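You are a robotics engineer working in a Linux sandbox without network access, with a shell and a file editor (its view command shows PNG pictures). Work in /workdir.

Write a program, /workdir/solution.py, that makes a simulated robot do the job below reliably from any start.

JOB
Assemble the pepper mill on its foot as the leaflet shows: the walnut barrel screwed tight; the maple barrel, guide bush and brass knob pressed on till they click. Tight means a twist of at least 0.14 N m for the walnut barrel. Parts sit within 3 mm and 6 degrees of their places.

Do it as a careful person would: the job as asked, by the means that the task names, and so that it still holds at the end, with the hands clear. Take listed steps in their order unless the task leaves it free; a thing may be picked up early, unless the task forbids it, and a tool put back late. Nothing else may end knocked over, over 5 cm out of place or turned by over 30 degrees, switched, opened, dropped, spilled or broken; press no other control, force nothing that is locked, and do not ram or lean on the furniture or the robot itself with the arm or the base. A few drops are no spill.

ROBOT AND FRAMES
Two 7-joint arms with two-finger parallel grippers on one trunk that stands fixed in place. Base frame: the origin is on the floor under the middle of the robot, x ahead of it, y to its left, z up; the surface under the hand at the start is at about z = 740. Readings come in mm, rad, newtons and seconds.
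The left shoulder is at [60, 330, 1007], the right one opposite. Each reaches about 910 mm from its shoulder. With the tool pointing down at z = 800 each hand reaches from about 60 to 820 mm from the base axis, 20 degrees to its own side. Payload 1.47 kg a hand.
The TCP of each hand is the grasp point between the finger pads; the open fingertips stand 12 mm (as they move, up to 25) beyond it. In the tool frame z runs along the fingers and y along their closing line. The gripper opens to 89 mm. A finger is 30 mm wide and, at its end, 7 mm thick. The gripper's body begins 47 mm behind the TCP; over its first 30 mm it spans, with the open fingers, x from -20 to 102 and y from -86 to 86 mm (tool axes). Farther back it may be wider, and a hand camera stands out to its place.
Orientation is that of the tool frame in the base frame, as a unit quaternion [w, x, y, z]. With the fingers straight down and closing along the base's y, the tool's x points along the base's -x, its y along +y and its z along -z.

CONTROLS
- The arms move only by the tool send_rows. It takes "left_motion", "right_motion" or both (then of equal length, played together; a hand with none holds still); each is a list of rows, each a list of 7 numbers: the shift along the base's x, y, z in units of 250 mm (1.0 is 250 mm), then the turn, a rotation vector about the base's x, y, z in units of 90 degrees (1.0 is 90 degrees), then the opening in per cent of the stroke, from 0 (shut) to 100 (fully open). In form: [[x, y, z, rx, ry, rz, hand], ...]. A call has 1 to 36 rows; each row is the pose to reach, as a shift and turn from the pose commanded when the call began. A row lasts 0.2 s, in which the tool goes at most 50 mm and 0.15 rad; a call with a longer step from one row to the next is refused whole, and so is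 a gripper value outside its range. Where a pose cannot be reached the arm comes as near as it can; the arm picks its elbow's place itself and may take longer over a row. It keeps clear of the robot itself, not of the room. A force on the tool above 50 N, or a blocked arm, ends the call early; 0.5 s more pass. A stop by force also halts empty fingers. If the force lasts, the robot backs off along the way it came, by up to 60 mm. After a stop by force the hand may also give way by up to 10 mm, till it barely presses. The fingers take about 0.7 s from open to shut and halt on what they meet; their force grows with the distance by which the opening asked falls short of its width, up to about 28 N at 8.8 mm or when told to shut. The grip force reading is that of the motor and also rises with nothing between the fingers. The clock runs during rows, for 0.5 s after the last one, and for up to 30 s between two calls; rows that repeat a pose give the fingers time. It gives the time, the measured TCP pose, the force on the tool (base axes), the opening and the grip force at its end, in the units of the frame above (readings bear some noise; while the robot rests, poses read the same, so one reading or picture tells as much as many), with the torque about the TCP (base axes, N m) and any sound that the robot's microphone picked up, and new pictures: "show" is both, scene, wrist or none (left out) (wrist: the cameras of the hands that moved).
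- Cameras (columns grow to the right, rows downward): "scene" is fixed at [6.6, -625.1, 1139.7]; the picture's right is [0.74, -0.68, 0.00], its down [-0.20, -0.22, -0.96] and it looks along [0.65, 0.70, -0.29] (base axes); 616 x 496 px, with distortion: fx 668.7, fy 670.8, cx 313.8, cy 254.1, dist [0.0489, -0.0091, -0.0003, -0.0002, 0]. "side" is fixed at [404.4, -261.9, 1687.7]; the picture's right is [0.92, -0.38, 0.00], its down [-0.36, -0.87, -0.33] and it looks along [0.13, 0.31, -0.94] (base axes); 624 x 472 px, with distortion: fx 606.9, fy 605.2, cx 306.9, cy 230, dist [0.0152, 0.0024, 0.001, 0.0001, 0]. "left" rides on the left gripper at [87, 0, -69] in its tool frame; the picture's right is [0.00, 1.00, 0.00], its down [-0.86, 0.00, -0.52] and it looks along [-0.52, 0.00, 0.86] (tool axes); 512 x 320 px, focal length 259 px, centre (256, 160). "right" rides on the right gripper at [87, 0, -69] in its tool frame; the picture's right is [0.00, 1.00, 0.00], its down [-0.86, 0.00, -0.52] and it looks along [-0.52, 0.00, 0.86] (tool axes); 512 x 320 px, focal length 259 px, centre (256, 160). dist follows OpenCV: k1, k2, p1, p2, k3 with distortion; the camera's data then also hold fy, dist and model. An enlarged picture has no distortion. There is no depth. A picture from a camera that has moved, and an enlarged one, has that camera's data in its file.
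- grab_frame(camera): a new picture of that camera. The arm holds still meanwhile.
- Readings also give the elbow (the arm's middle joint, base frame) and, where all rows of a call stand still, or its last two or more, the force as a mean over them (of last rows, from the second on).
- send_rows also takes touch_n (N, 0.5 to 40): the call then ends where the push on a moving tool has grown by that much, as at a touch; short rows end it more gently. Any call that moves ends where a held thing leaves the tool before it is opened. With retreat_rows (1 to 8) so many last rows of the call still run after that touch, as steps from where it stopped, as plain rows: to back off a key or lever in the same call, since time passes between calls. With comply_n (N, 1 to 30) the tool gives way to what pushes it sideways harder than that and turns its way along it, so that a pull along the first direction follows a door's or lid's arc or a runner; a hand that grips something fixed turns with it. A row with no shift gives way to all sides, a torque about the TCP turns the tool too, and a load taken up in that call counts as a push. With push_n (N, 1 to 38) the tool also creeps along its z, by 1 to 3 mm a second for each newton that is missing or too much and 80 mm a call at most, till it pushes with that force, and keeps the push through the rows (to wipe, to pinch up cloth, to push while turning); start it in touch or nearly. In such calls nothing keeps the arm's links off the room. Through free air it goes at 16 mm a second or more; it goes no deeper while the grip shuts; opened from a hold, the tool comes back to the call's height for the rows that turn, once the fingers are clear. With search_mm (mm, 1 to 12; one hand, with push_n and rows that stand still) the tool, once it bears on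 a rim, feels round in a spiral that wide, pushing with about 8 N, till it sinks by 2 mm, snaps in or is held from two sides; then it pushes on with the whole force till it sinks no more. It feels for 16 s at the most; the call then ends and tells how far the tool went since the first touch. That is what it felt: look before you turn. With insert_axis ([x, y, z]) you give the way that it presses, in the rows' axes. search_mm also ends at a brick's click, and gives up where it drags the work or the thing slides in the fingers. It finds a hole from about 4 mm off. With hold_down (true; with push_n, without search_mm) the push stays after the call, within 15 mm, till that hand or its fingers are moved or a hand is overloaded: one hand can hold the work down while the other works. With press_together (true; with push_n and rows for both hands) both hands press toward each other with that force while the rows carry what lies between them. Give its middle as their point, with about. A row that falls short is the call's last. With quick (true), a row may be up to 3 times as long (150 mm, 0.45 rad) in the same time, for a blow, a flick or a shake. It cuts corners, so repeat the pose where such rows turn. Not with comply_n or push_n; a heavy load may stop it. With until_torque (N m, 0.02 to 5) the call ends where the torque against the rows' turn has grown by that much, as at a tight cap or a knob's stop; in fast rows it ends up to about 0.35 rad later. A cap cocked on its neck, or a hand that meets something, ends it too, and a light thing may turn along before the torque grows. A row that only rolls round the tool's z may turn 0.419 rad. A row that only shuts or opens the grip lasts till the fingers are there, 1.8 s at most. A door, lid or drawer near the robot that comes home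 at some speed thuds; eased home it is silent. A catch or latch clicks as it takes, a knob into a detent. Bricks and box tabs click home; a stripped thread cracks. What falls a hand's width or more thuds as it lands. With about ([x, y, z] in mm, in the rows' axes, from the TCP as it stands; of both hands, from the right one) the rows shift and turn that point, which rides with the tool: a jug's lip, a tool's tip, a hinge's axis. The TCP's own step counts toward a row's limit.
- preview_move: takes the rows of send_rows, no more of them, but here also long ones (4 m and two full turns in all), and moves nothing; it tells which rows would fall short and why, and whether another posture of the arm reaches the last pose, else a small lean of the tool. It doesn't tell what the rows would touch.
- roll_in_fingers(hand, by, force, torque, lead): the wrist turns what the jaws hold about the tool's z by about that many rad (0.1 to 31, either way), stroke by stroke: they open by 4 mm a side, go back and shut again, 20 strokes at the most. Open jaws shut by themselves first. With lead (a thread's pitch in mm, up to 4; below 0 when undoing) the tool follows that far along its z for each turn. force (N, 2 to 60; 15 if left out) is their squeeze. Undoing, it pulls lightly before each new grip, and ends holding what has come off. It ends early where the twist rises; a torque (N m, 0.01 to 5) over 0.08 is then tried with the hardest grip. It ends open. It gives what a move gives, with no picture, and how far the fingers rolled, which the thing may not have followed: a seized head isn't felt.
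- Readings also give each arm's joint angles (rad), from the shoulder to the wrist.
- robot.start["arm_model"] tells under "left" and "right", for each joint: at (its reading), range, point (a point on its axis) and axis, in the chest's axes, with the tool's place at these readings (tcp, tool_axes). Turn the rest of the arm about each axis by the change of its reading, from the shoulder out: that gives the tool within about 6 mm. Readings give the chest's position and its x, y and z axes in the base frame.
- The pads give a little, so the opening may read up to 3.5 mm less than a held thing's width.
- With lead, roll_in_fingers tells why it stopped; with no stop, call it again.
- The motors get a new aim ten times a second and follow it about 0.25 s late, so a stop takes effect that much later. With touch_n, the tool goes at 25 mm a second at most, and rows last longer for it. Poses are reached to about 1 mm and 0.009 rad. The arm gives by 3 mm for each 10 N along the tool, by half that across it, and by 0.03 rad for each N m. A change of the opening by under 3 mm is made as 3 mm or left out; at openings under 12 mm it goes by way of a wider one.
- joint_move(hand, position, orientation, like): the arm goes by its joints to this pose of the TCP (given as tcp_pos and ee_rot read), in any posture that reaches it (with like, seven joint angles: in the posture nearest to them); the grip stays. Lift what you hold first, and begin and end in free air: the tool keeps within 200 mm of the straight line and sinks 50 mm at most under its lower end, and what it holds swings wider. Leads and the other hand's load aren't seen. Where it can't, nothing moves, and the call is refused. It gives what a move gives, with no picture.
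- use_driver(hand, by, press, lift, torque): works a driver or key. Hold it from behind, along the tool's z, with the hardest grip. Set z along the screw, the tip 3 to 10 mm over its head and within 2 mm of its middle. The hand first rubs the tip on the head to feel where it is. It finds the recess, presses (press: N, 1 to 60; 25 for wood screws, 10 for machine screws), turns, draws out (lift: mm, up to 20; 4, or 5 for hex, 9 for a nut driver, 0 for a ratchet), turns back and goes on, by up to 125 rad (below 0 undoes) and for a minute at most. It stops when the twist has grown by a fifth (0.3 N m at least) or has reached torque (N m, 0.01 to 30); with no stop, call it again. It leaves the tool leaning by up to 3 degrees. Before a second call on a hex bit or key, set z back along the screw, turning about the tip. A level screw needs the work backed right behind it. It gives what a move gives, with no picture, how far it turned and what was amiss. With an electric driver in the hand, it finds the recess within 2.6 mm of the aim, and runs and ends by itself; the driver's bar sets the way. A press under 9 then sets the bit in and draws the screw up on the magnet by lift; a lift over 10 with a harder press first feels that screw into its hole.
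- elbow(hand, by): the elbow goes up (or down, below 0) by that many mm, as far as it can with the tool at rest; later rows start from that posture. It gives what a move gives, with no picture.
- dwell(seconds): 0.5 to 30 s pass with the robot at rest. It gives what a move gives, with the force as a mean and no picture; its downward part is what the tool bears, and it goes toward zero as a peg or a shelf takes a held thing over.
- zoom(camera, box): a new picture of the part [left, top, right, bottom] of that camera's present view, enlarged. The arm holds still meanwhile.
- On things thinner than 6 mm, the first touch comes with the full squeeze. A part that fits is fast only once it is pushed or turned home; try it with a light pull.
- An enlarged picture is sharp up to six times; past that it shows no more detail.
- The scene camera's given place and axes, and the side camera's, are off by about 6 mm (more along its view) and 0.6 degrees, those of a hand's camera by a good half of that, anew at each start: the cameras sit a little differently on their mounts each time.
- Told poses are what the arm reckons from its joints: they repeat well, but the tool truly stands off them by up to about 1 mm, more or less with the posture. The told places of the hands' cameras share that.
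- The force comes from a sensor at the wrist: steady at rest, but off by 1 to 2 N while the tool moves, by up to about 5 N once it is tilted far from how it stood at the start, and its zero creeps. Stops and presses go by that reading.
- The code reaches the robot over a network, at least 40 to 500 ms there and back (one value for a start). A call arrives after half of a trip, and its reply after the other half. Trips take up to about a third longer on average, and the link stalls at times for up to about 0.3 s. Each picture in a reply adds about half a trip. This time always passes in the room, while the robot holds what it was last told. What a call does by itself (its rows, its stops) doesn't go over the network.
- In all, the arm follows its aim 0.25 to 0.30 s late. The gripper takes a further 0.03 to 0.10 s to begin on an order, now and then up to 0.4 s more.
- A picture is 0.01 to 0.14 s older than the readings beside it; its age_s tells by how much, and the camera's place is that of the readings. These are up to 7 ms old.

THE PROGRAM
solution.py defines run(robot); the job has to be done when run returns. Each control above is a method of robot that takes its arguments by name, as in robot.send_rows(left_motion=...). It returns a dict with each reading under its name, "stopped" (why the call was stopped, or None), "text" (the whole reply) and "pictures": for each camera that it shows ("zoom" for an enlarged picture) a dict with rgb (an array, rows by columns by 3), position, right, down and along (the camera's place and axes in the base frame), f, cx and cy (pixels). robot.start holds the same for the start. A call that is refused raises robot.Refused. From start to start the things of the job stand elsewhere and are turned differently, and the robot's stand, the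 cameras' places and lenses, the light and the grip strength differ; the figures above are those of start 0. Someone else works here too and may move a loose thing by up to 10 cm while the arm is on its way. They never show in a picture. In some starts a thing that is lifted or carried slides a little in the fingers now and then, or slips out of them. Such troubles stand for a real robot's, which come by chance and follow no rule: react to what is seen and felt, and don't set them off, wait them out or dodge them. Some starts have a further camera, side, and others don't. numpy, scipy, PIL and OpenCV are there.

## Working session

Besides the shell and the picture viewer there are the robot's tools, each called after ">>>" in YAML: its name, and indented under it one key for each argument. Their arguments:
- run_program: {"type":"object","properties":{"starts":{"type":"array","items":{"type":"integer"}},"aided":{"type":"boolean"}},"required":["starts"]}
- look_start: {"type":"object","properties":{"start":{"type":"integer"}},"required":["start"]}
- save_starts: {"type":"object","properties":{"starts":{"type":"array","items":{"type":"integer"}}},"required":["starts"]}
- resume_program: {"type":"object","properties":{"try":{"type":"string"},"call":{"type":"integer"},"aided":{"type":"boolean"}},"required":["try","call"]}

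Start 0 reads:
time: 0.0
left_tcp_pos: [375.7, 109.7, 1086.7]
left_ee_rot: [0.0, 0.001, 1.0, 0.0]
left_wrist_force: [0.0, 0.0, 0.0]
left_ft_torque: [0.0, 0.0, 0.0]
left_opening: 88.8
left_grip_force: 0.1
left_joint angles: [0.937, -0.328, -0.271, 2.016, -0.087, 1.443, -2.45]
left_elbow: [43.9, 376.0, 1301.2]
right_tcp_pos: [406.6, -221.6, 1091.6]
right_ee_rot: [0.0, 0.0, 1.0, 0.0]
right_wrist_force: [0.0, 0.0, 0.0]
right_ft_torque: [0.0, 0.0, 0.0]
right_opening: 88.8
right_grip_force: 0.1
right_joint angles: [1.372, -0.609, -0.763, 2.044, -0.407, 1.564, -2.433]
right_elbow: [68.0, -471.0, 1268.7]
chest position: [0.0, -0.2, 1007.1]
chest axes: [[1.0, -0.0004, 0.0], [0.0004, 1.0, 0.0], [0.0, 0.0, 1.0]]
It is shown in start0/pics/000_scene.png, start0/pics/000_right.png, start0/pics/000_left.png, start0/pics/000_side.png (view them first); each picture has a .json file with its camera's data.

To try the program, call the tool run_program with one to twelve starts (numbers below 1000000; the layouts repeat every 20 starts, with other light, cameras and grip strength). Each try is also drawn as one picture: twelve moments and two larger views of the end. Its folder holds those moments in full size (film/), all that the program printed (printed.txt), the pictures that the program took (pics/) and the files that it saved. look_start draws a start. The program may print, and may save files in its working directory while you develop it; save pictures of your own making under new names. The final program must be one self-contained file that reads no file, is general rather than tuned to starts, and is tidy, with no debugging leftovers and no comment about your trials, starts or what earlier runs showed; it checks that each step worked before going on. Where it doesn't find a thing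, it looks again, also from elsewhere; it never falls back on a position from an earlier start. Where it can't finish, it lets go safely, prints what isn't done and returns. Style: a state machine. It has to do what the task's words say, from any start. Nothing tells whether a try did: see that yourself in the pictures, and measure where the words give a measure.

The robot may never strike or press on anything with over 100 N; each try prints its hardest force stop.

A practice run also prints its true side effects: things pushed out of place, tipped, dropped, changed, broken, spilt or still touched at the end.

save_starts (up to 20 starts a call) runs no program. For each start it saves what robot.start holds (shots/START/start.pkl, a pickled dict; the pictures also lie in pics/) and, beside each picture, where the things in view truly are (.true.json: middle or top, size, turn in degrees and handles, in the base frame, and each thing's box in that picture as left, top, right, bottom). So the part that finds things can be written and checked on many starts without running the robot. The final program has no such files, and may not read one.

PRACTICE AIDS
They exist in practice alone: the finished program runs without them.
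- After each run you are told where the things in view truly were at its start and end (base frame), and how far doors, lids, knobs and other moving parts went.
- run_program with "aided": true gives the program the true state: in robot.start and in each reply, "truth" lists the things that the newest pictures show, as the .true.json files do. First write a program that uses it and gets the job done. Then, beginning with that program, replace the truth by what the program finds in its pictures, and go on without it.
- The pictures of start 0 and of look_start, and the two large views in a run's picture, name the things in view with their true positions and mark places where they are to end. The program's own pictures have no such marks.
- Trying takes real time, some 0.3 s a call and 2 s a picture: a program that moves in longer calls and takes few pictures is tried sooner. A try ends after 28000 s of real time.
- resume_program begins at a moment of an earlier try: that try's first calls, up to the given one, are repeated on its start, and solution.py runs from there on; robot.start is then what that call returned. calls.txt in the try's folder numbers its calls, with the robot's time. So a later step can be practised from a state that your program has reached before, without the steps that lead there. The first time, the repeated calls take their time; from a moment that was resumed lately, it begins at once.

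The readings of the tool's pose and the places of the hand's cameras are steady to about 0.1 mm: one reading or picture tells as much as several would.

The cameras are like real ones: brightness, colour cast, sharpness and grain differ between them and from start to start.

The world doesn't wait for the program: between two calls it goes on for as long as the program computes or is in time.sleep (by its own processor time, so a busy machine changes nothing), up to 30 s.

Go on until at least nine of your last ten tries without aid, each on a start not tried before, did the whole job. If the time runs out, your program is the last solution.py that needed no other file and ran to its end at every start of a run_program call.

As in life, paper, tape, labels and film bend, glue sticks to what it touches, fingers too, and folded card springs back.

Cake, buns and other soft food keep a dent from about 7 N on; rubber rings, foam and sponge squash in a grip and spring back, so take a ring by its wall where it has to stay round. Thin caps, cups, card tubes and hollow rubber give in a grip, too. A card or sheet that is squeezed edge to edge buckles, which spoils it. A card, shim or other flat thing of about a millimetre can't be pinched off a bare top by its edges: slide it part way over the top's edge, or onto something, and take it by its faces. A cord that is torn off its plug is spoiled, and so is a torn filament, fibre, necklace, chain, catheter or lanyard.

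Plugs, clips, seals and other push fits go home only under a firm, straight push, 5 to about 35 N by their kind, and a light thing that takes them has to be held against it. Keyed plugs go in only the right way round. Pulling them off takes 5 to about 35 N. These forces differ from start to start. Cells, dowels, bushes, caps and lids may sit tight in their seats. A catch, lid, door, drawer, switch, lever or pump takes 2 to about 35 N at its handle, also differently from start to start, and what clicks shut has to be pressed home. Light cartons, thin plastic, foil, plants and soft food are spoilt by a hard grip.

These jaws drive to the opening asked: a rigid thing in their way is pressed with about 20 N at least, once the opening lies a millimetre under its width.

```bash
cd /workdir; ls -laR . | head -50; cat start0/pics/*.json | head -150; nproc; python3 -V
```

```text
.:
total 16
drwxr-xr-x  4 agent agent 4096 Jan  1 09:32 .
drwxr-xr-x 22 root  root  4096 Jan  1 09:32 ..
drwxr-xr-x  2 agent agent 4096 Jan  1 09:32 pics
drwxr-xr-x  3 agent agent 4096 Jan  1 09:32 start0

./pics:
total 8
drwxr-xr-x 2 agent agent 4096 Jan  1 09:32 .
drwxr-xr-x 4 agent agent 4096 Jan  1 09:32 ..

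./start0:
total 12
drwxr-xr-x 3 agent agent 4096 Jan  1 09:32 .
drwxr-xr-x 4 agent agent 4096 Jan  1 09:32 ..
drwxr-xr-x 2 agent agent 4096 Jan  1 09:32 pics

./start0/pics:
total 1360
drwxr-xr-x 2 agent agent   4096 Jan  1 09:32 .
drwxr-xr-x 3 agent agent   4096 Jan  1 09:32 ..
-rw-r--r-- 1 agent agent    191 Jan  1  1970 000_left.json
-rw-r--r-- 1 agent agent 251740 Jan  1  1970 000_left.png
-rw-r--r-- 1 agent agent    194 Jan  1  1970 000_right.json
-rw-r--r-- 1 agent agent 244594 Jan  1  1970 000_right.png
-rw-r--r-- 1 agent agent    272 Jan  1  1970 000_scene.json
-rw-r--r-- 1 agent agent 379458 Jan  1  1970 000_scene.png
-rw-r--r-- 1 agent agent    273 Jan  1  1970 000_side.json
-rw-r--r-- 1 agent agent 486176 Jan  1  1970 000_side.png
{"position": [288.2, 110.2, 1156.9], "right": [0.0012, 1.0, 0.0007], "down": [0.8555, -0.0013, 0.5179], "along": [0.5179, -0.0, -0.8555], "f": 258.9, "cx": 256.0, "cy": 160.0, "age_s": 0.046}{"position": [319.5, -220.6, 1160.7], "right": [0.0006, 1.0, 0.0004], "down": [0.8546, -0.0007, 0.5193], "along": [0.5193, 0.0001, -0.8546], "f": 258.9, "cx": 256.0, "cy": 160.0, "age_s": 0.025}{"position": [6.6, -625.1, 1139.7], "right": [0.736, -0.677, 0.0], "down": [-0.1986, -0.2159, -0.956], "along": [0.6472, 0.7036, -0.2934], "f": 668.7, "cx": 313.8, "cy": 254.1, "fy": 670.8, "dist": [0.0489, -0.0091, -0.0003, -0.0002, 0], "model": "radial", "age_s": 0.095}{"position": [404.4, -261.9, 1687.7], "right": [0.9248, -0.3805, 0.0], "down": [-0.3589, -0.8724, -0.3319], "along": [0.1263, 0.3069, -0.9433], "f": 606.9, "cx": 306.9, "cy": 230.0, "fy": 605.2, "dist": [0.0152, 0.0024, 0.001, 0.0001, 0], "model": "radial", "age_s": 0.095}2
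Python 3.13.15
```

View /workdir/start0/pics/000_scene.png

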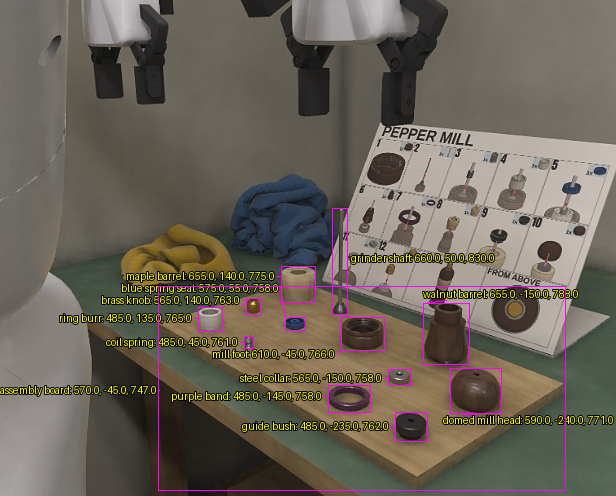

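View /workdir/start0/pics/000_right.png

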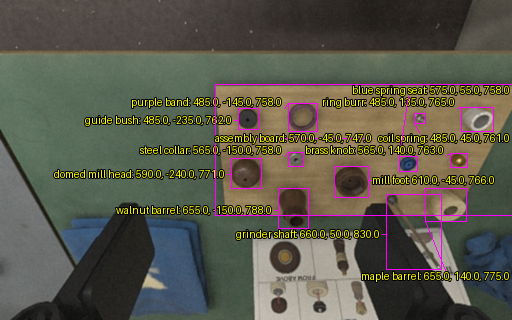

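View /workdir/start0/pics/000_left.png

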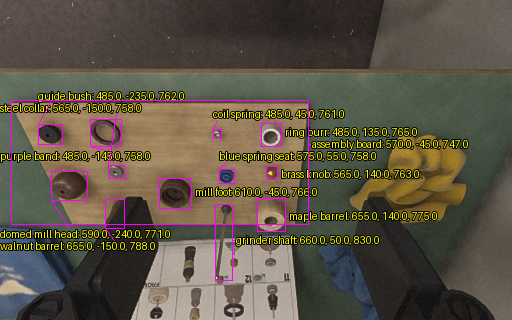

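View /workdir/start0/pics/000_side.png

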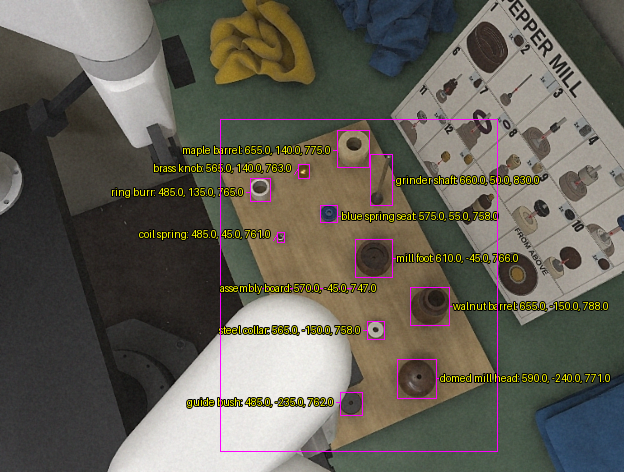

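>>> save_starts:
  starts: [0,1,2,3,4,5,6,7,8,9,10,11,12,13,14,15,16,17,18,19]

```text
shots/0: start.pkl, pics/000_scene.true.json, pics/000_right.true.json, pics/000_left.true.json, pics/000_side.true.json
shots/1: start.pkl, pics/000_scene.true.json, pics/000_right.true.json, pics/000_left.true.json, pics/000_side.true.json
shots/2: start.pkl, pics/000_scene.true.json, pics/000_right.true.json, pics/000_left.true.json, pics/000_side.true.json
shots/3: start.pkl, pics/000_scene.true.json, pics/000_right.true.json, pics/000_left.true.json, pics/000_side.true.json
shots/4: start.pkl, pics/000_scene.true.json, pics/000_right.true.json, pics/000_left.true.json, pics/000_side.true.json
shots/5: start.pkl, pics/000_scene.true.json, pics/000_right.true.json, pics/000_left.true.json, pics/000_side.true.json
shots/6: start.pkl, pics/000_scene.true.json, pics/000_right.true.json, pics/000_left.true.json, pics/000_side.true.json
shots/7: start.pkl, pics/000_scene.true.json, pics/000_right.true.json, pics/000_left.true.json, pics/000_side.true.json
shots/8: start.pkl, pics/000_scene.true.json, pics/000_right.true.json, pics/000_left.true.json, pics/000_side.true.json
shots/9: start.pkl, pics/000_scene.true.json, pics/000_right.true.json, pics/000_left.true.json, pics/000_side.true.json
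shots/10: start.pkl, pics/000_scene.true.json, pics/000_right.true.json, pics/000_left.true.json, pics/000_side.true.json
shots/11: start.pkl, pics/000_scene.true.json, pics/000_right.true.json, pics/000_left.true.json, pics/000_side.true.json
shots/12: start.pkl, pics/000_scene.true.json, pics/000_right.true.json, pics/000_left.true.json, pics/000_side.true.json
shots/13: start.pkl, pics/000_scene.true.json, pics/000_right.true.json, pics/000_left.true.json, pics/000_side.true.json
shots/14: start.pkl, pics/000_scene.true.json, pics/000_right.true.json, pics/000_left.true.json, pics/000_side.true.json
shots/15: start.pkl, pics/000_scene.true.json, pics/000_right.true.json, pics/000_left.true.json, pics/000_side.true.json
shots/16: start.pkl, pics/000_scene.true.json, pics/000_right.true.json, pics/000_left.true.json, pics/000_side.true.json
shots/17: start.pkl, pics/000_scene.true.json, pics/000_right.true.json, pics/000_left.true.json, pics/000_side.true.json
shots/18: start.pkl, pics/000_scene.true.json, pics/000_right.true.json, pics/000_left.true.json, pics/000_side.true.json
shots/19: start.pkl, pics/000_scene.true.json, pics/000_right.true.json, pics/000_left.true.json, pics/000_side.true.json
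```

```bash
cd /workdir; cat > solution.py <<'EOF'
import numpy as np
from PIL import Image
def run(robot):
    print(robot.start.keys())
    print(robot.start['text'])
    print(robot.start['arm_model'])
    for cam, box in [('scene',[320,110,616,360]),('scene',[350,130,450,220]),('scene',[430,140,530,230]),('scene',[516,150,616,240]),
                     ('scene',[340,180,440,260]),('scene',[420,190,520,270]),('scene',[500,200,600,290]),('scene',[320,225,420,305]),('scene',[410,245,560,345]),
                     ('scene',[180,250,330,370]),('scene',[310,290,510,450])]:
        r = robot.zoom(camera=cam, box=box)
        p = r['pictures']['zoom']
        print(r['text'], p['rgb'].shape, {k:v for k,v in p.items() if k!='rgb'})
EOF
```

```text
(no output)
```

>>> run_program:
  starts: [0]
  aided: true

```text
start 0: the program ran to its end; ended at 3 s after 11 calls; force stops 0; side effects: none; picture: runs/002_start0/film.png
truly, at the start (base frame, mm): mill foot middle [610.0, -45.0, 766.0], turned -90.0 degrees; grinder shaft middle [660.0, 50.0, 830.0], turned -90.0 degrees; coil spring middle [485.0, 45.0, 761.0], turned -90.0 degrees; ring burr middle [485.0, 135.0, 765.0], turned -90.0 degrees; blue spring seat middle [575.0, 55.0, 758.0], turned -90.0 degrees; purple band middle [485.0, -145.0, 758.0], turned -90.0 degrees; domed mill head middle [590.0, -240.0, 771.0], turned -90.0 degrees; steel collar middle [565.0, -150.0, 758.0], turned -90.0 degrees; walnut barrel middle [655.0, -150.0, 788.0], turned -90.0 degrees; maple barrel middle [655.0, 140.0, 775.0], turned -90.0 degrees; guide bush middle [485.0, -235.0, 762.0], turned -90.0 degrees; brass knob middle [565.0, 140.0, 763.0], turned -90.0 degrees; assembly board middle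 [570.0, -45.0, 747.0], turned -90.0 degrees
truly, at the end (base frame, mm): mill foot middle [610.0, -45.0, 766.0], turned -90.0 degrees; grinder shaft middle [660.0, 50.0, 830.0], turned -90.0 degrees; coil spring middle [485.0, 45.0, 761.0], turned -90.0 degrees; ring burr middle [485.0, 135.0, 765.0], turned -90.0 degrees; blue spring seat middle [575.0, 55.0, 758.0], turned -90.0 degrees; purple band middle [485.0, -145.0, 758.0], turned -90.0 degrees; domed mill head middle [590.0, -240.0, 771.0], turned -90.0 degrees; steel collar middle [565.0, -150.0, 758.0], turned -90.0 degrees; walnut barrel middle [655.0, -150.0, 788.0], turned -90.0 degrees; maple barrel middle [655.0, 140.0, 775.0], turned -90.0 degrees; guide bush middle [485.0, -235.0, 762.0], turned -90.0 degrees; brass knob middle [565.0, 140.0, 763.0], turned -90.0 degrees; assembly board middle [570.0, -45.0, 747.0], turned -90.0 degrees
.677,  0.   ]), 'down': array([-0.1986, -0.2159, -0.956 ]), 'along': array([ 0.6472,  0.7036, -0.2934]), 'f': 3736.7, 'cx': -616.9, 'cy': 633.7, 'age_s': 0.081}
5.60 times; it has an f, cx and cy of its own (500, 616, 3) {'position': array([   6.6, -625.1, 1139.7]), 'right': array([ 0.736, -0.677,  0.   ]), 'down': array([-0.1986, -0.2159, -0.956 ]), 'along': array([ 0.6472,  0.7036, -0.2934]), 'f': 3746.9, 'cx': -1094.5, 'cy': 578.1, 'age_s': 0.065}
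6.17 times; it has an f, cx and cy of its own (500, 616, 3) {'position': array([   6.6, -625.1, 1139.7]), 'right': array([ 0.736, -0.677,  0.   ]), 'down': array([-0.1986, -0.2159, -0.956 ]), 'along': array([ 0.6472,  0.7036, -0.2934]), 'f': 4127.9, 'cx': -161.9, 'cy': 460.0, 'age_s': 0.06}
6.21 times; it has an f, cx and cy of its own (500, 616, 3) {'position': array([   6.6, -625.1, 1139.7]), 'right': array([ 0.736, -0.677,  0.   ]), 'down': array([-0.1986, -0.2159, -0.956 ]), 'along': array([ 0.6472,  0.7036, -0.2934]), 'f': 4151.6, 'cx': -658.4, 'cy': 399.0, 'age_s': 0.12}
5.60 times; it has an f, cx and cy of its own (500, 616, 3) {'position': array([   6.6, -625.1, 1139.7]), 'right': array([ 0.736, -0.677,  0.   ]), 'down': array([-0.1986, -0.2159, -0.956 ]), 'along': array([ 0.6472,  0.7036, -0.2934]), 'f': 3743.5, 'cx': -1005.8, 'cy': 300.6, 'age_s': 0.058}
6.17 times; it has an f, cx and cy of its own (500, 616, 3) {'position': array([   6.6, -625.1, 1139.7]), 'right': array([ 0.736, -0.677,  0.   ]), 'down': array([-0.1986, -0.2159, -0.956 ]), 'along': array([ 0.6472,  0.7036, -0.2934]), 'f': 4124.6, 'cx': -38.1, 'cy': 183.1, 'age_s': 0.063}
4.14 times; it has an f, cx and cy of its own (500, 616, 3) {'position': array([   6.6, -625.1, 1139.7]), 'right': array([ 0.736, -0.677,  0.   ]), 'down': array([-0.1986, -0.2159, -0.956 ]), 'along': array([ 0.6472,  0.7036, -0.2934]), 'f': 2771.4, 'cx': -398.2, 'cy': 81.6, 'age_s': 0.113}
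4.11 times; it has an f, cx and cy of its own (500, 616, 3) {'position': array([   6.6, -625.1, 1139.7]), 'right': array([ 0.736, -0.677,  0.   ]), 'down': array([-0.1986, -0.2159, -0.956 ]), 'along': array([ 0.6472,  0.7036, -0.2934]), 'f': 2750.4, 'cx': 549.2, 'cy': 21.2, 'age_s': 0.108}
3.09 times; it has an f, cx and cy of its own (500, 616, 3) {'position': array([   6.6, -625.1, 1139.7]), 'right': array([ 0.736, -0.677,  0.   ]), 'down': array([-0.1986, -0.2159, -0.956 ]), 'along': array([ 0.6472,  0.7036, -0.2934]), 'f': 2067.3, 'cx': 11.7, 'cy': -105.7, 'age_s': 0.092}
```

```bash
cd /workdir; ls -R runs | head -60; head -c 5000 runs/002_start0/printed.txt; cat shots/0/pics/000_scene.true.json
```

```text
runs:
002_start0

runs/002_start0:
calls.txt
film
film.png
pics
printed.txt
solution.py

runs/002_start0/film:
00_0s.png
01_0s.png
02_0s.png
03_0s.png
04_0s.png
05_0s.png
06_3s.png
07_3s.png
08_3s.png
09_3s.png
10_3s.png
11_3s.png

runs/002_start0/pics:
000_left.json
000_left.png
000_right.json
000_right.png
000_scene.json
000_scene.png
000_side.json
000_side.png
001_zoom.json
001_zoom.png
002_zoom.json
002_zoom.png
003_zoom.json
003_zoom.png
004_zoom.json
004_zoom.png
005_zoom.json
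005_zoom.png
006_zoom.json
006_zoom.png
007_zoom.json
007_zoom.png
008_zoom.json
008_zoom.png
009_zoom.json
009_zoom.png
010_zoom.json
010_zoom.png
011_zoom.json
011_zoom.png
dict_keys(['stopped', 'text', 'time', 'left_tcp_pos', 'left_ee_rot', 'left_wrist_force', 'left_ft_torque', 'left_opening', 'left_grip_force', 'left_joint angles', 'left_elbow', 'right_tcp_pos', 'right_ee_rot', 'right_wrist_force', 'right_ft_torque', 'right_opening', 'right_grip_force', 'right_joint angles', 'right_elbow', 'chest position', 'chest axes', 'truth', 'pictures', 'arm_model'])
time: 0.0
left_tcp_pos: [375.7, 109.7, 1086.7]
left_ee_rot: [0.0, 0.001, 1.0, 0.0]
left_wrist_force: [0.0, 0.0, 0.0]
left_ft_torque: [0.0, 0.0, 0.0]
left_opening: 88.8
left_grip_force: 0.1
left_joint angles: [0.937, -0.328, -0.271, 2.016, -0.087, 1.443, -2.45]
left_elbow: [43.9, 376.0, 1301.2]
right_tcp_pos: [406.6, -221.6, 1091.6]
right_ee_rot: [0.0, 0.0, 1.0, 0.0]
right_wrist_force: [0.0, 0.0, 0.0]
right_ft_torque: [0.0, 0.0, 0.0]
right_opening: 88.8
right_grip_force: 0.1
right_joint angles: [1.372, -0.609, -0.763, 2.044, -0.407, 1.564, -2.433]
right_elbow: [68.0, -471.0, 1268.7]
chest position: [0.0, -0.2, 1007.1]
chest axes: [[1.0, -0.0004, 0.0], [0.0004, 1.0, 0.0], [0.0, 0.0, 1.0]]
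{'left': {'at': [0.93742, -0.32795, -0.27105, 2.01568, -0.08709, 1.44409, -2.45097], 'range': [[-3.05433, 3.05433], [-2.02458, 2.05949], [-3.05433, 3.05433], [-0.05236, 3.15905], [-3.05433, 3.05433], [-1.65806, 3.10669], [-3.05433, 3.05433]], 'point': [[60.0, 330.0, 0.0], [60.0, 330.0, 0.0], [4.1, 406.1, 277.4], [43.8, 375.8, 293.7], [317.4, 158.2, 326.7], [317.4, 158.2, 326.7], [375.9, 109.8, 229.6]], 'axis': [[0.0, 0.0, -1.0], [0.806, 0.5919, 0.0], [0.1907, -0.2597, -0.9467], [0.6265, 0.7746, -0.0863], [-0.7642, 0.6323, 0.1273], [0.6375, 0.7705, 0.0], [0.0007, -0.0006, 1.0]], 'slides': [False, False, False, False, False, False, False], 'tcp': [375.8, 109.9, 79.8], 'tool_axes': [[-1.0, 0.0007, 0.0007], [0.0007, 1.0, 0.0006], [-0.0007, 0.0006, -1.0]]}, 'right': {'at': [1.37165, -0.60895, -0.76288, 2.04361, -0.40649, 1.56451, -2.43264], 'range': [[-3.05433, 3.05433], [-2.02458, 2.05949], [-3.05433, 3.05433], [-0.05236, 3.15905], [-3.05433, 3.05433], [-1.65806, 3.10669], [-3.05433, 3.05433]], 'point': [[60.0, -330.0, 0.0], [60.0, -330.0, 0.0], [26.9, -494.3, 240.3], [68.6, -470.9, 262.0], [348.8, -271.0, 331.4], [348.8, -271.0, 331.4], [406.5, -221.4, 234.4]], 'axis': [[0.0, 0.0, 1.0], [-0.9802, 0.1978, 0.0], [-0.1131, -0.5607, 0.8203], [-0.5964, 0.6986, 0.3953], [0.759, 0.651, -0.0054], [-0.6511, 0.759, -0.0002], [0.0007, 0.0004, -1.0]], 'slides': [False, False, False, False, False, False, False], 'tcp': [406.6, -221.4, 84.6], 'tool_axes': [[-1.0, 0.0001, -0.0007], [0.0001, 1.0, 0.0004], [0.0007, 0.0004, -1.0]]}}
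2.01 times; it has an f, cx and cy of its own (500, 616, 3) {'position': array([   6.6, -625.1, 1139.7]), 'right': array([ 0.736, -0.677,  0.   ]), 'down': array([-0.1986, -0.2159, -0.956 ]), 'along': array([ 0.6472,  0.7036, -0.2934]), 'f': 1345.5, 'cx': 0.5, 'cy': 288.2, 'age_s': 0.082}
5.59 times; it has an f, cx and cy of its own (500, 616, 3) {'position': array([   6.6, -625.1, 1139.7]), 'right': array([ 0.736, -0.677,  0.   ]), 'down': array([-0.1986, -0.2159, -0.956 ]), 'along': array([ 0.6472,  0.7036, -0.2934]), 'f': 3736.7, 'cx': -172.6, 'cy': 689.9, 'age_s': 0.087}
5.59 times; it has an f, cx and cy of its own (500, 616, 3) {'position': array([   6.6, -625.1, 1139.7]), 'right': array([ 0.736, -0.677,  0.   ]), 'down': array([-0.1986, -0.2159, -0.956 ]), 'along': array([ 0.6472,  0.7036, -0.2934]), 'f': 3736.7, 'cx': -616.9, 'cy': 633.7, 'age_s': 0.081}
5.60 times; it has an f, cx and cy of its own (500, 616, 3) {'position': array([   6.6, -625.1, 1139.7]), 'right': array([ 0.736, -0.677,  0.   ]), 'down': array([-0.1986, -0.2159, -0.956 ]), 'along': array([ 0.6472,  0.7036, -0.2934]), 'f': 3746.9, 'cx': -1094.5, 'cy': 578.1, 'age_s': 0.065}
6.17 times; it has an f, cx and cy of its own (500, 616, 3) {'position': array([   6.6, -625.1, 1139.7]), 'right': array([ 0.736, -0.677,  0.   ]), 'down': array([-0.1986, -0.2159, -0.956 ]), 'along': array([ 0.6472,  0.7036, -0.2934]), 'f': 4127.9, 'cx': -161.9, 'cy': 460.0, 'age_s': 0.06}
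6.21 times; it has an f, cx and cy of its own (500, 616, 3) {'position': array([   6.6, -625.1, 1139.7]), 'right': array([ 0.736, -0.677,  0.   ]), 'down': array([-0.1986, -0.2159, -0.956 ]), 'along': array([ 0.6472,  0.7036, -0.2934]), 'f': 4151.6, 'cx': -658.4, 'cy': 399.0, 'age_s': 0.12}
5.60 times; it has an f, cx and cy of its own (500, 616, 3) {'position': array([   6.6, -625.1, 1139.7]), 'right': array([ 0.736, -0.677,  0.   ]), 'down': array([-0.1986, -0.2159, -0.956 ]), 'along': array([ 0.6472,  0.7036, -0.2934]), 'f': 3743.5, 'cx': -1005.8, 'cy': 300.6, 'age_s': 0.058}
6.17 times; it has an f, cx and cy of its own (500, 616, 3) {'position': array([   6.6, -625.1, 1139.7]), 'right': array([ 0.736, -0.677,  0.   ]), 'down': array([-0.1986, -0.2159, -0.956 ]), 'along': array([ 0.6472,  0.7036, -0.2934]), 'f': 4124.6, 'cx': -38.1, 'cy': 183.1, 'age_s': 0.063}
4.14 times; it has an f, cx and cy {"time_s": 0.0, "things": [{"name": "mill foot", "centre": [610.0, -45.0, 766.0], "size": [57.0, 57.0, 24.0], "yaw": -90.0, "tilt": 0, "foot_top_z": [754.0, 778.0], "box": [341, 317, 384, 350]}, {"name": "grinder shaft", "centre": [660.0, 50.0, 830.0], "size": [22.0, 22.0, 167.0], "yaw": -90.0, "tilt": 0, "foot_top_z": [747.0, 914.0], "box": [332, 208, 347, 314]}, {"name": "coil spring", "centre": [485.0, 45.0, 761.0], "size": [12.0, 12.0, 14.0], "yaw": -90.0, "tilt": 0, "foot_top_z": [754.0, 768.0], "box": [244, 336, 253, 348]}, {"name": "ring burr", "centre": [485.0, 135.0, 765.0], "size": [32.0, 32.0, 23.0], "yaw": -90.0, "tilt": 0, "foot_top_z": [754.0, 777.0], "box": [198, 307, 222, 331]}, {"name": "blue spring seat", "centre": [575.0, 55.0, 758.0], "size": [28.0, 27.0, 8.0], "yaw": -90.0, "tilt": 0, "foot_top_z": [754.0, 762.0], "box": [285, 317, 305, 330]}, {"name": "purple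 band", "centre": [485.0, -145.0, 758.0], "size": [47.0, 47.0, 8.0], "yaw": -90.0, "tilt": 0, "foot_top_z": [754.0, 762.0], "box": [328, 385, 370, 412]}, {"name": "domed mill head", "centre": [590.0, -240.0, 771.0], "size": [55.0, 55.0, 34.0], "yaw": -90.0, "tilt": 0, "foot_top_z": [754.0, 788.0], "box": [450, 368, 501, 413]}, {"name": "steel collar", "centre": [565.0, -150.0, 758.0], "size": [26.0, 25.0, 8.0], "yaw": -90.0, "tilt": 0, "foot_top_z": [754.0, 762.0], "box": [388, 369, 411, 385]}, {"name": "walnut barrel", "centre": [655.0, -150.0, 788.0], "size": [55.0, 55.0, 69.0], "yaw": -90.0, "tilt": 0, "foot_top_z": [754.0, 823.0], "box": [423, 303, 469, 364]}, {"name": "maple barrel", "centre": [655.0, 140.0, 775.0], "size": [53.0, 53.0, 42.0], "yaw": -90.0, "tilt": 0, "foot_top_z": [754.0, 796.0], "box": [281, 266, 315, 302]}, {"name": "guide bush", "centre": [485.0, -235.0, 762.0], "size": [32.0, 32.0, 16.0], "yaw": -90.0, "tilt": 0, "foot_top_z": [754.0, 770.0], "box": [395, 412, 427, 441]}, {"name": "brass knob", "centre": [565.0, 140.0, 763.0], "size": [20.0, 20.0, 19.0], "yaw": -90.0, "tilt": 0, "foot_top_z": [754.0, 773.0], "box": [246, 298, 260, 314]}, {"name": "assembly board", "centre": [570.0, -45.0, 747.0], "size": [480.0, 270.0, 14.0], "yaw": -90.0, "tilt": 0, "foot_top_z": [740.0, 754.0], "box": [158, 286, 565, 490]}]}
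```

View /workdir/runs/002_start0/pics/001_zoom.png

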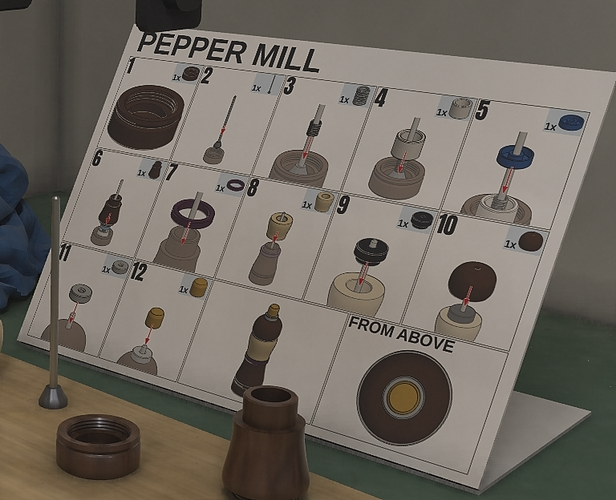

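```bash
cd /workdir; mkdir -p tmp; cat > mont.py <<'EOF'
import sys
from PIL import Image
def mont(files, out, cols=2, scale=1.0):
    ims=[Image.open(f).convert('RGB') if isinstance(f,str) else f for f in files]
    w=max(i.width for i in ims); h=max(i.height for i in ims)
    rows=(len(ims)+cols-1)//cols
    M=Image.new('RGB',(w*cols,h*rows))
    for k,i in enumerate(ims): M.paste(i,((k%cols)*w,(k//cols)*h))
    if scale!=1: M=M.resize((int(M.width*scale),int(M.height*scale)),Image.LANCZOS)
    M.save(out)
if __name__=='__main__':
    mont(sys.argv[4:],sys.argv[1],int(sys.argv[2]),float(sys.argv[3]))
EOF
P=runs/002_start0/pics; python3 mont.py tmp/a.png 3 1 $P/00[2-7]_zoom.png; python3 mont.py tmp/b.png 2 1 $P/00[89]_zoom.png $P/01[01]_zoom.png
```

```text
(no output)
```

View /workdir/tmp/a.png

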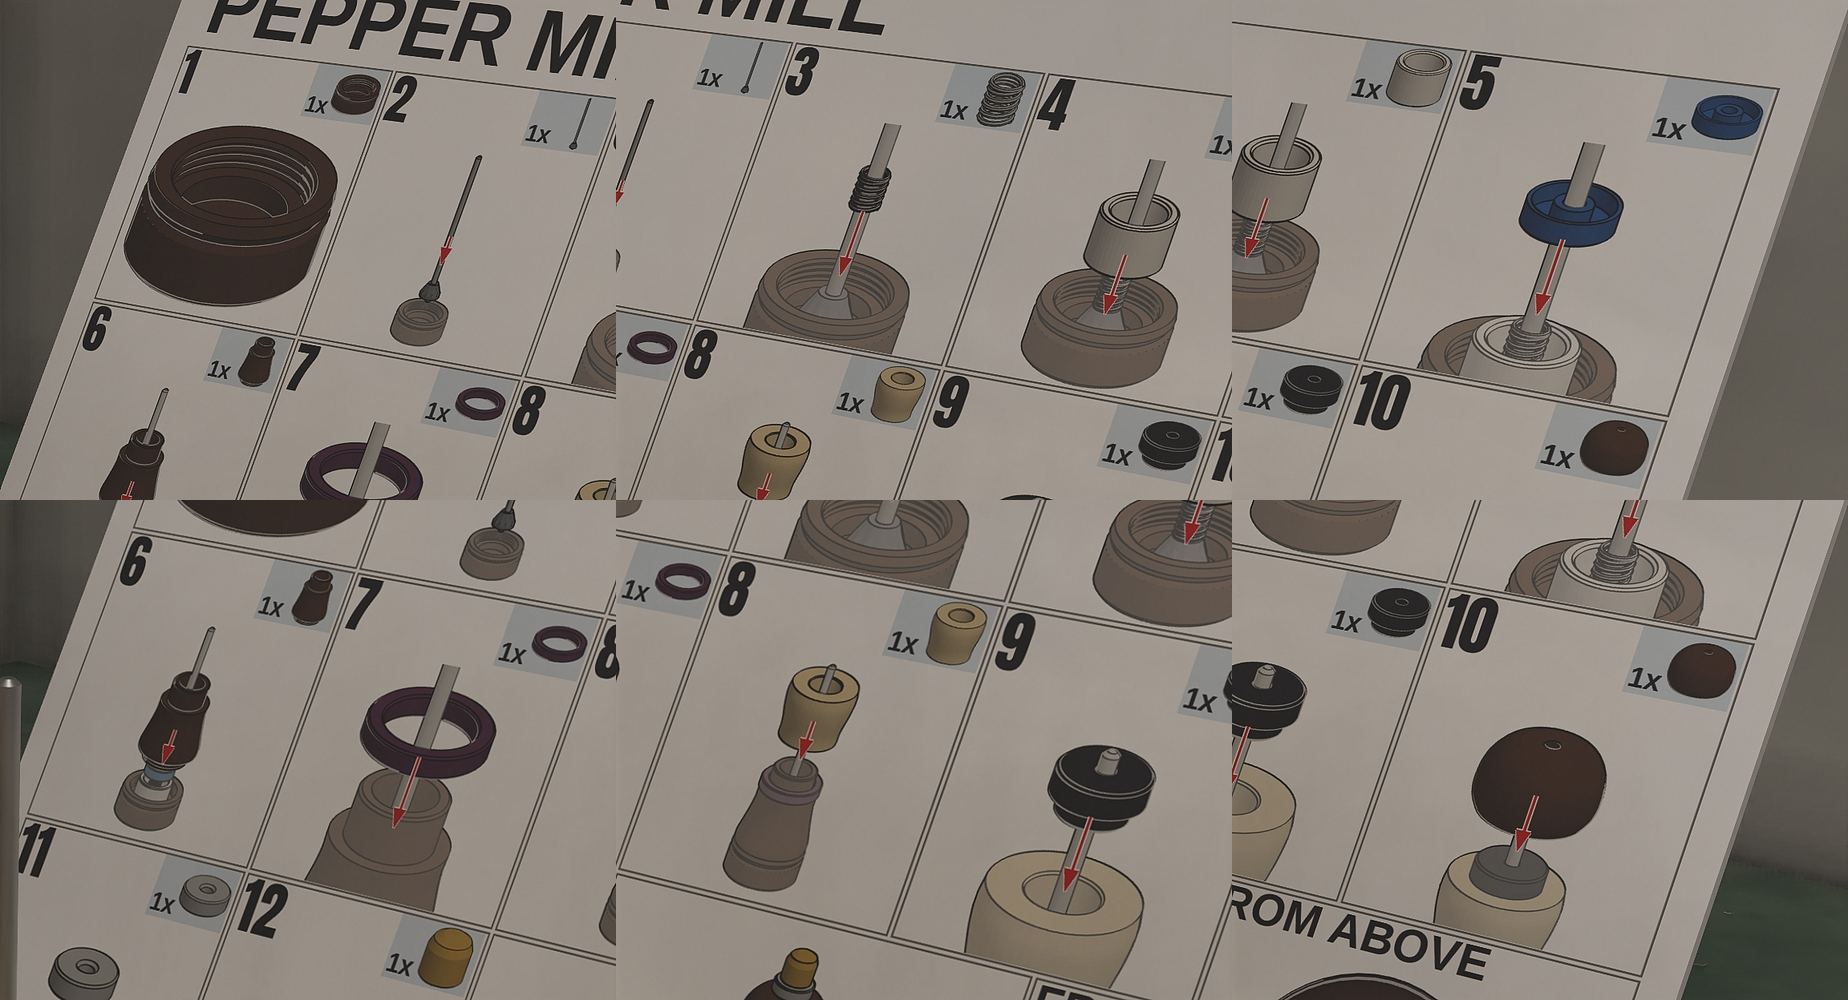

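View /workdir/tmp/b.png

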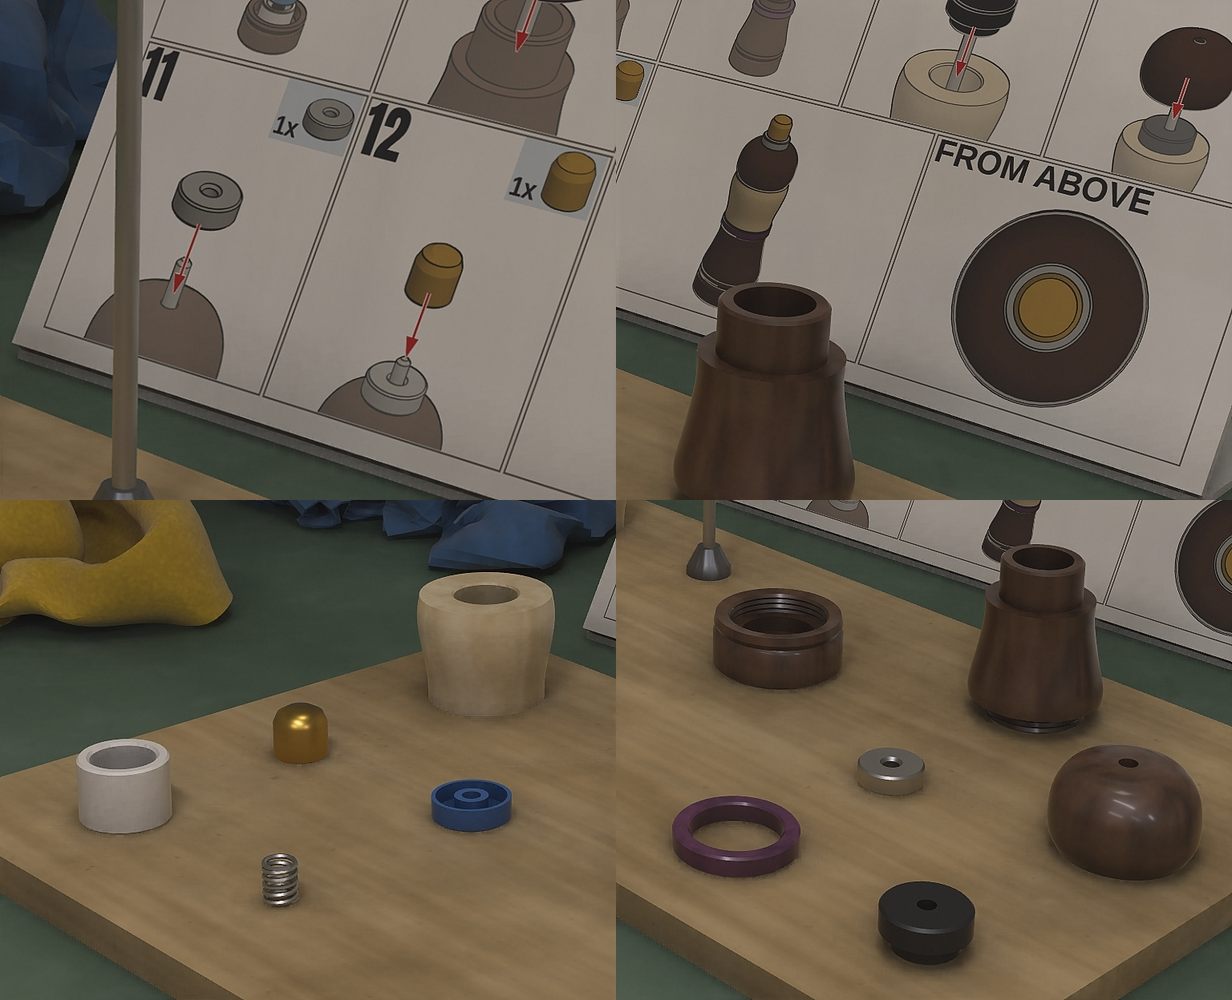

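```bash
cd /workdir; python3 mont.py tmp/a.png 4 0.75 shots/{0,1,2,3,4,5,6,7,8,9,10,11}/pics/000_scene.png; python3 mont.py tmp/b.png 4 0.75 shots/{12,13,14,15,16,17,18,19}/pics/000_scene.png
python3 - <<'EOF'
import json,pickle,glob
for s in range(20):
    T={}
    for f in glob.glob(f'shots/{s}/pics/*.true.json'):
        for t in json.load(open(f))['things']: T[t['name']]=t
    st=pickle.load(open(f'shots/{s}/start.pkl','rb'))
    print(s, list(st['pictures'].keys()), st['left_tcp_pos'], st['right_tcp_pos'], st['chest position'], st['pictures']['scene']['position'])
    print('   ', '; '.join(f"{n} {t['centre'][0]:.0f},{t['centre'][1]:.0f},{t['foot_top_z'][0]:.0f} {t['size'][0]:.0f}x{t['size'][2]:.0f}"+(f" yaw {t['yaw']}" if 'board' in n else '') for n,t in T.items()))
EOF
```

```text
0 ['scene', 'right', 'left', 'side'] [375.7, 109.7, 1086.7] [406.6, -221.6, 1091.6] [0.0, -0.2, 1007.1] [   6.6 -625.1 1139.7]
    mill foot 610,-45,754 57x24; grinder shaft 660,50,747 22x167; coil spring 485,45,754 12x14; ring burr 485,135,754 32x23; blue spring seat 575,55,754 28x8; purple band 485,-145,754 47x8; domed mill head 590,-240,754 55x34; steel collar 565,-150,754 26x8; walnut barrel 655,-150,754 55x69; maple barrel 655,140,754 53x42; guide bush 485,-235,754 32x16; brass knob 565,140,754 20x19; assembly board 570,-45,740 480x14 yaw -90.0
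1 ['scene', 'right', 'left', 'side'] [400.4, 231.6, 1094.2] [447.2, -118.6, 1016.6] [-0.2, 0.0, 1007.1] [ 360.  -763.2 1190.2]Traceback (most recent call last):
  File "<stdin>", line 8, in <module>
  File "<stdin>", line 8, in <genexpr>
KeyError: 'foot_top_z'
```

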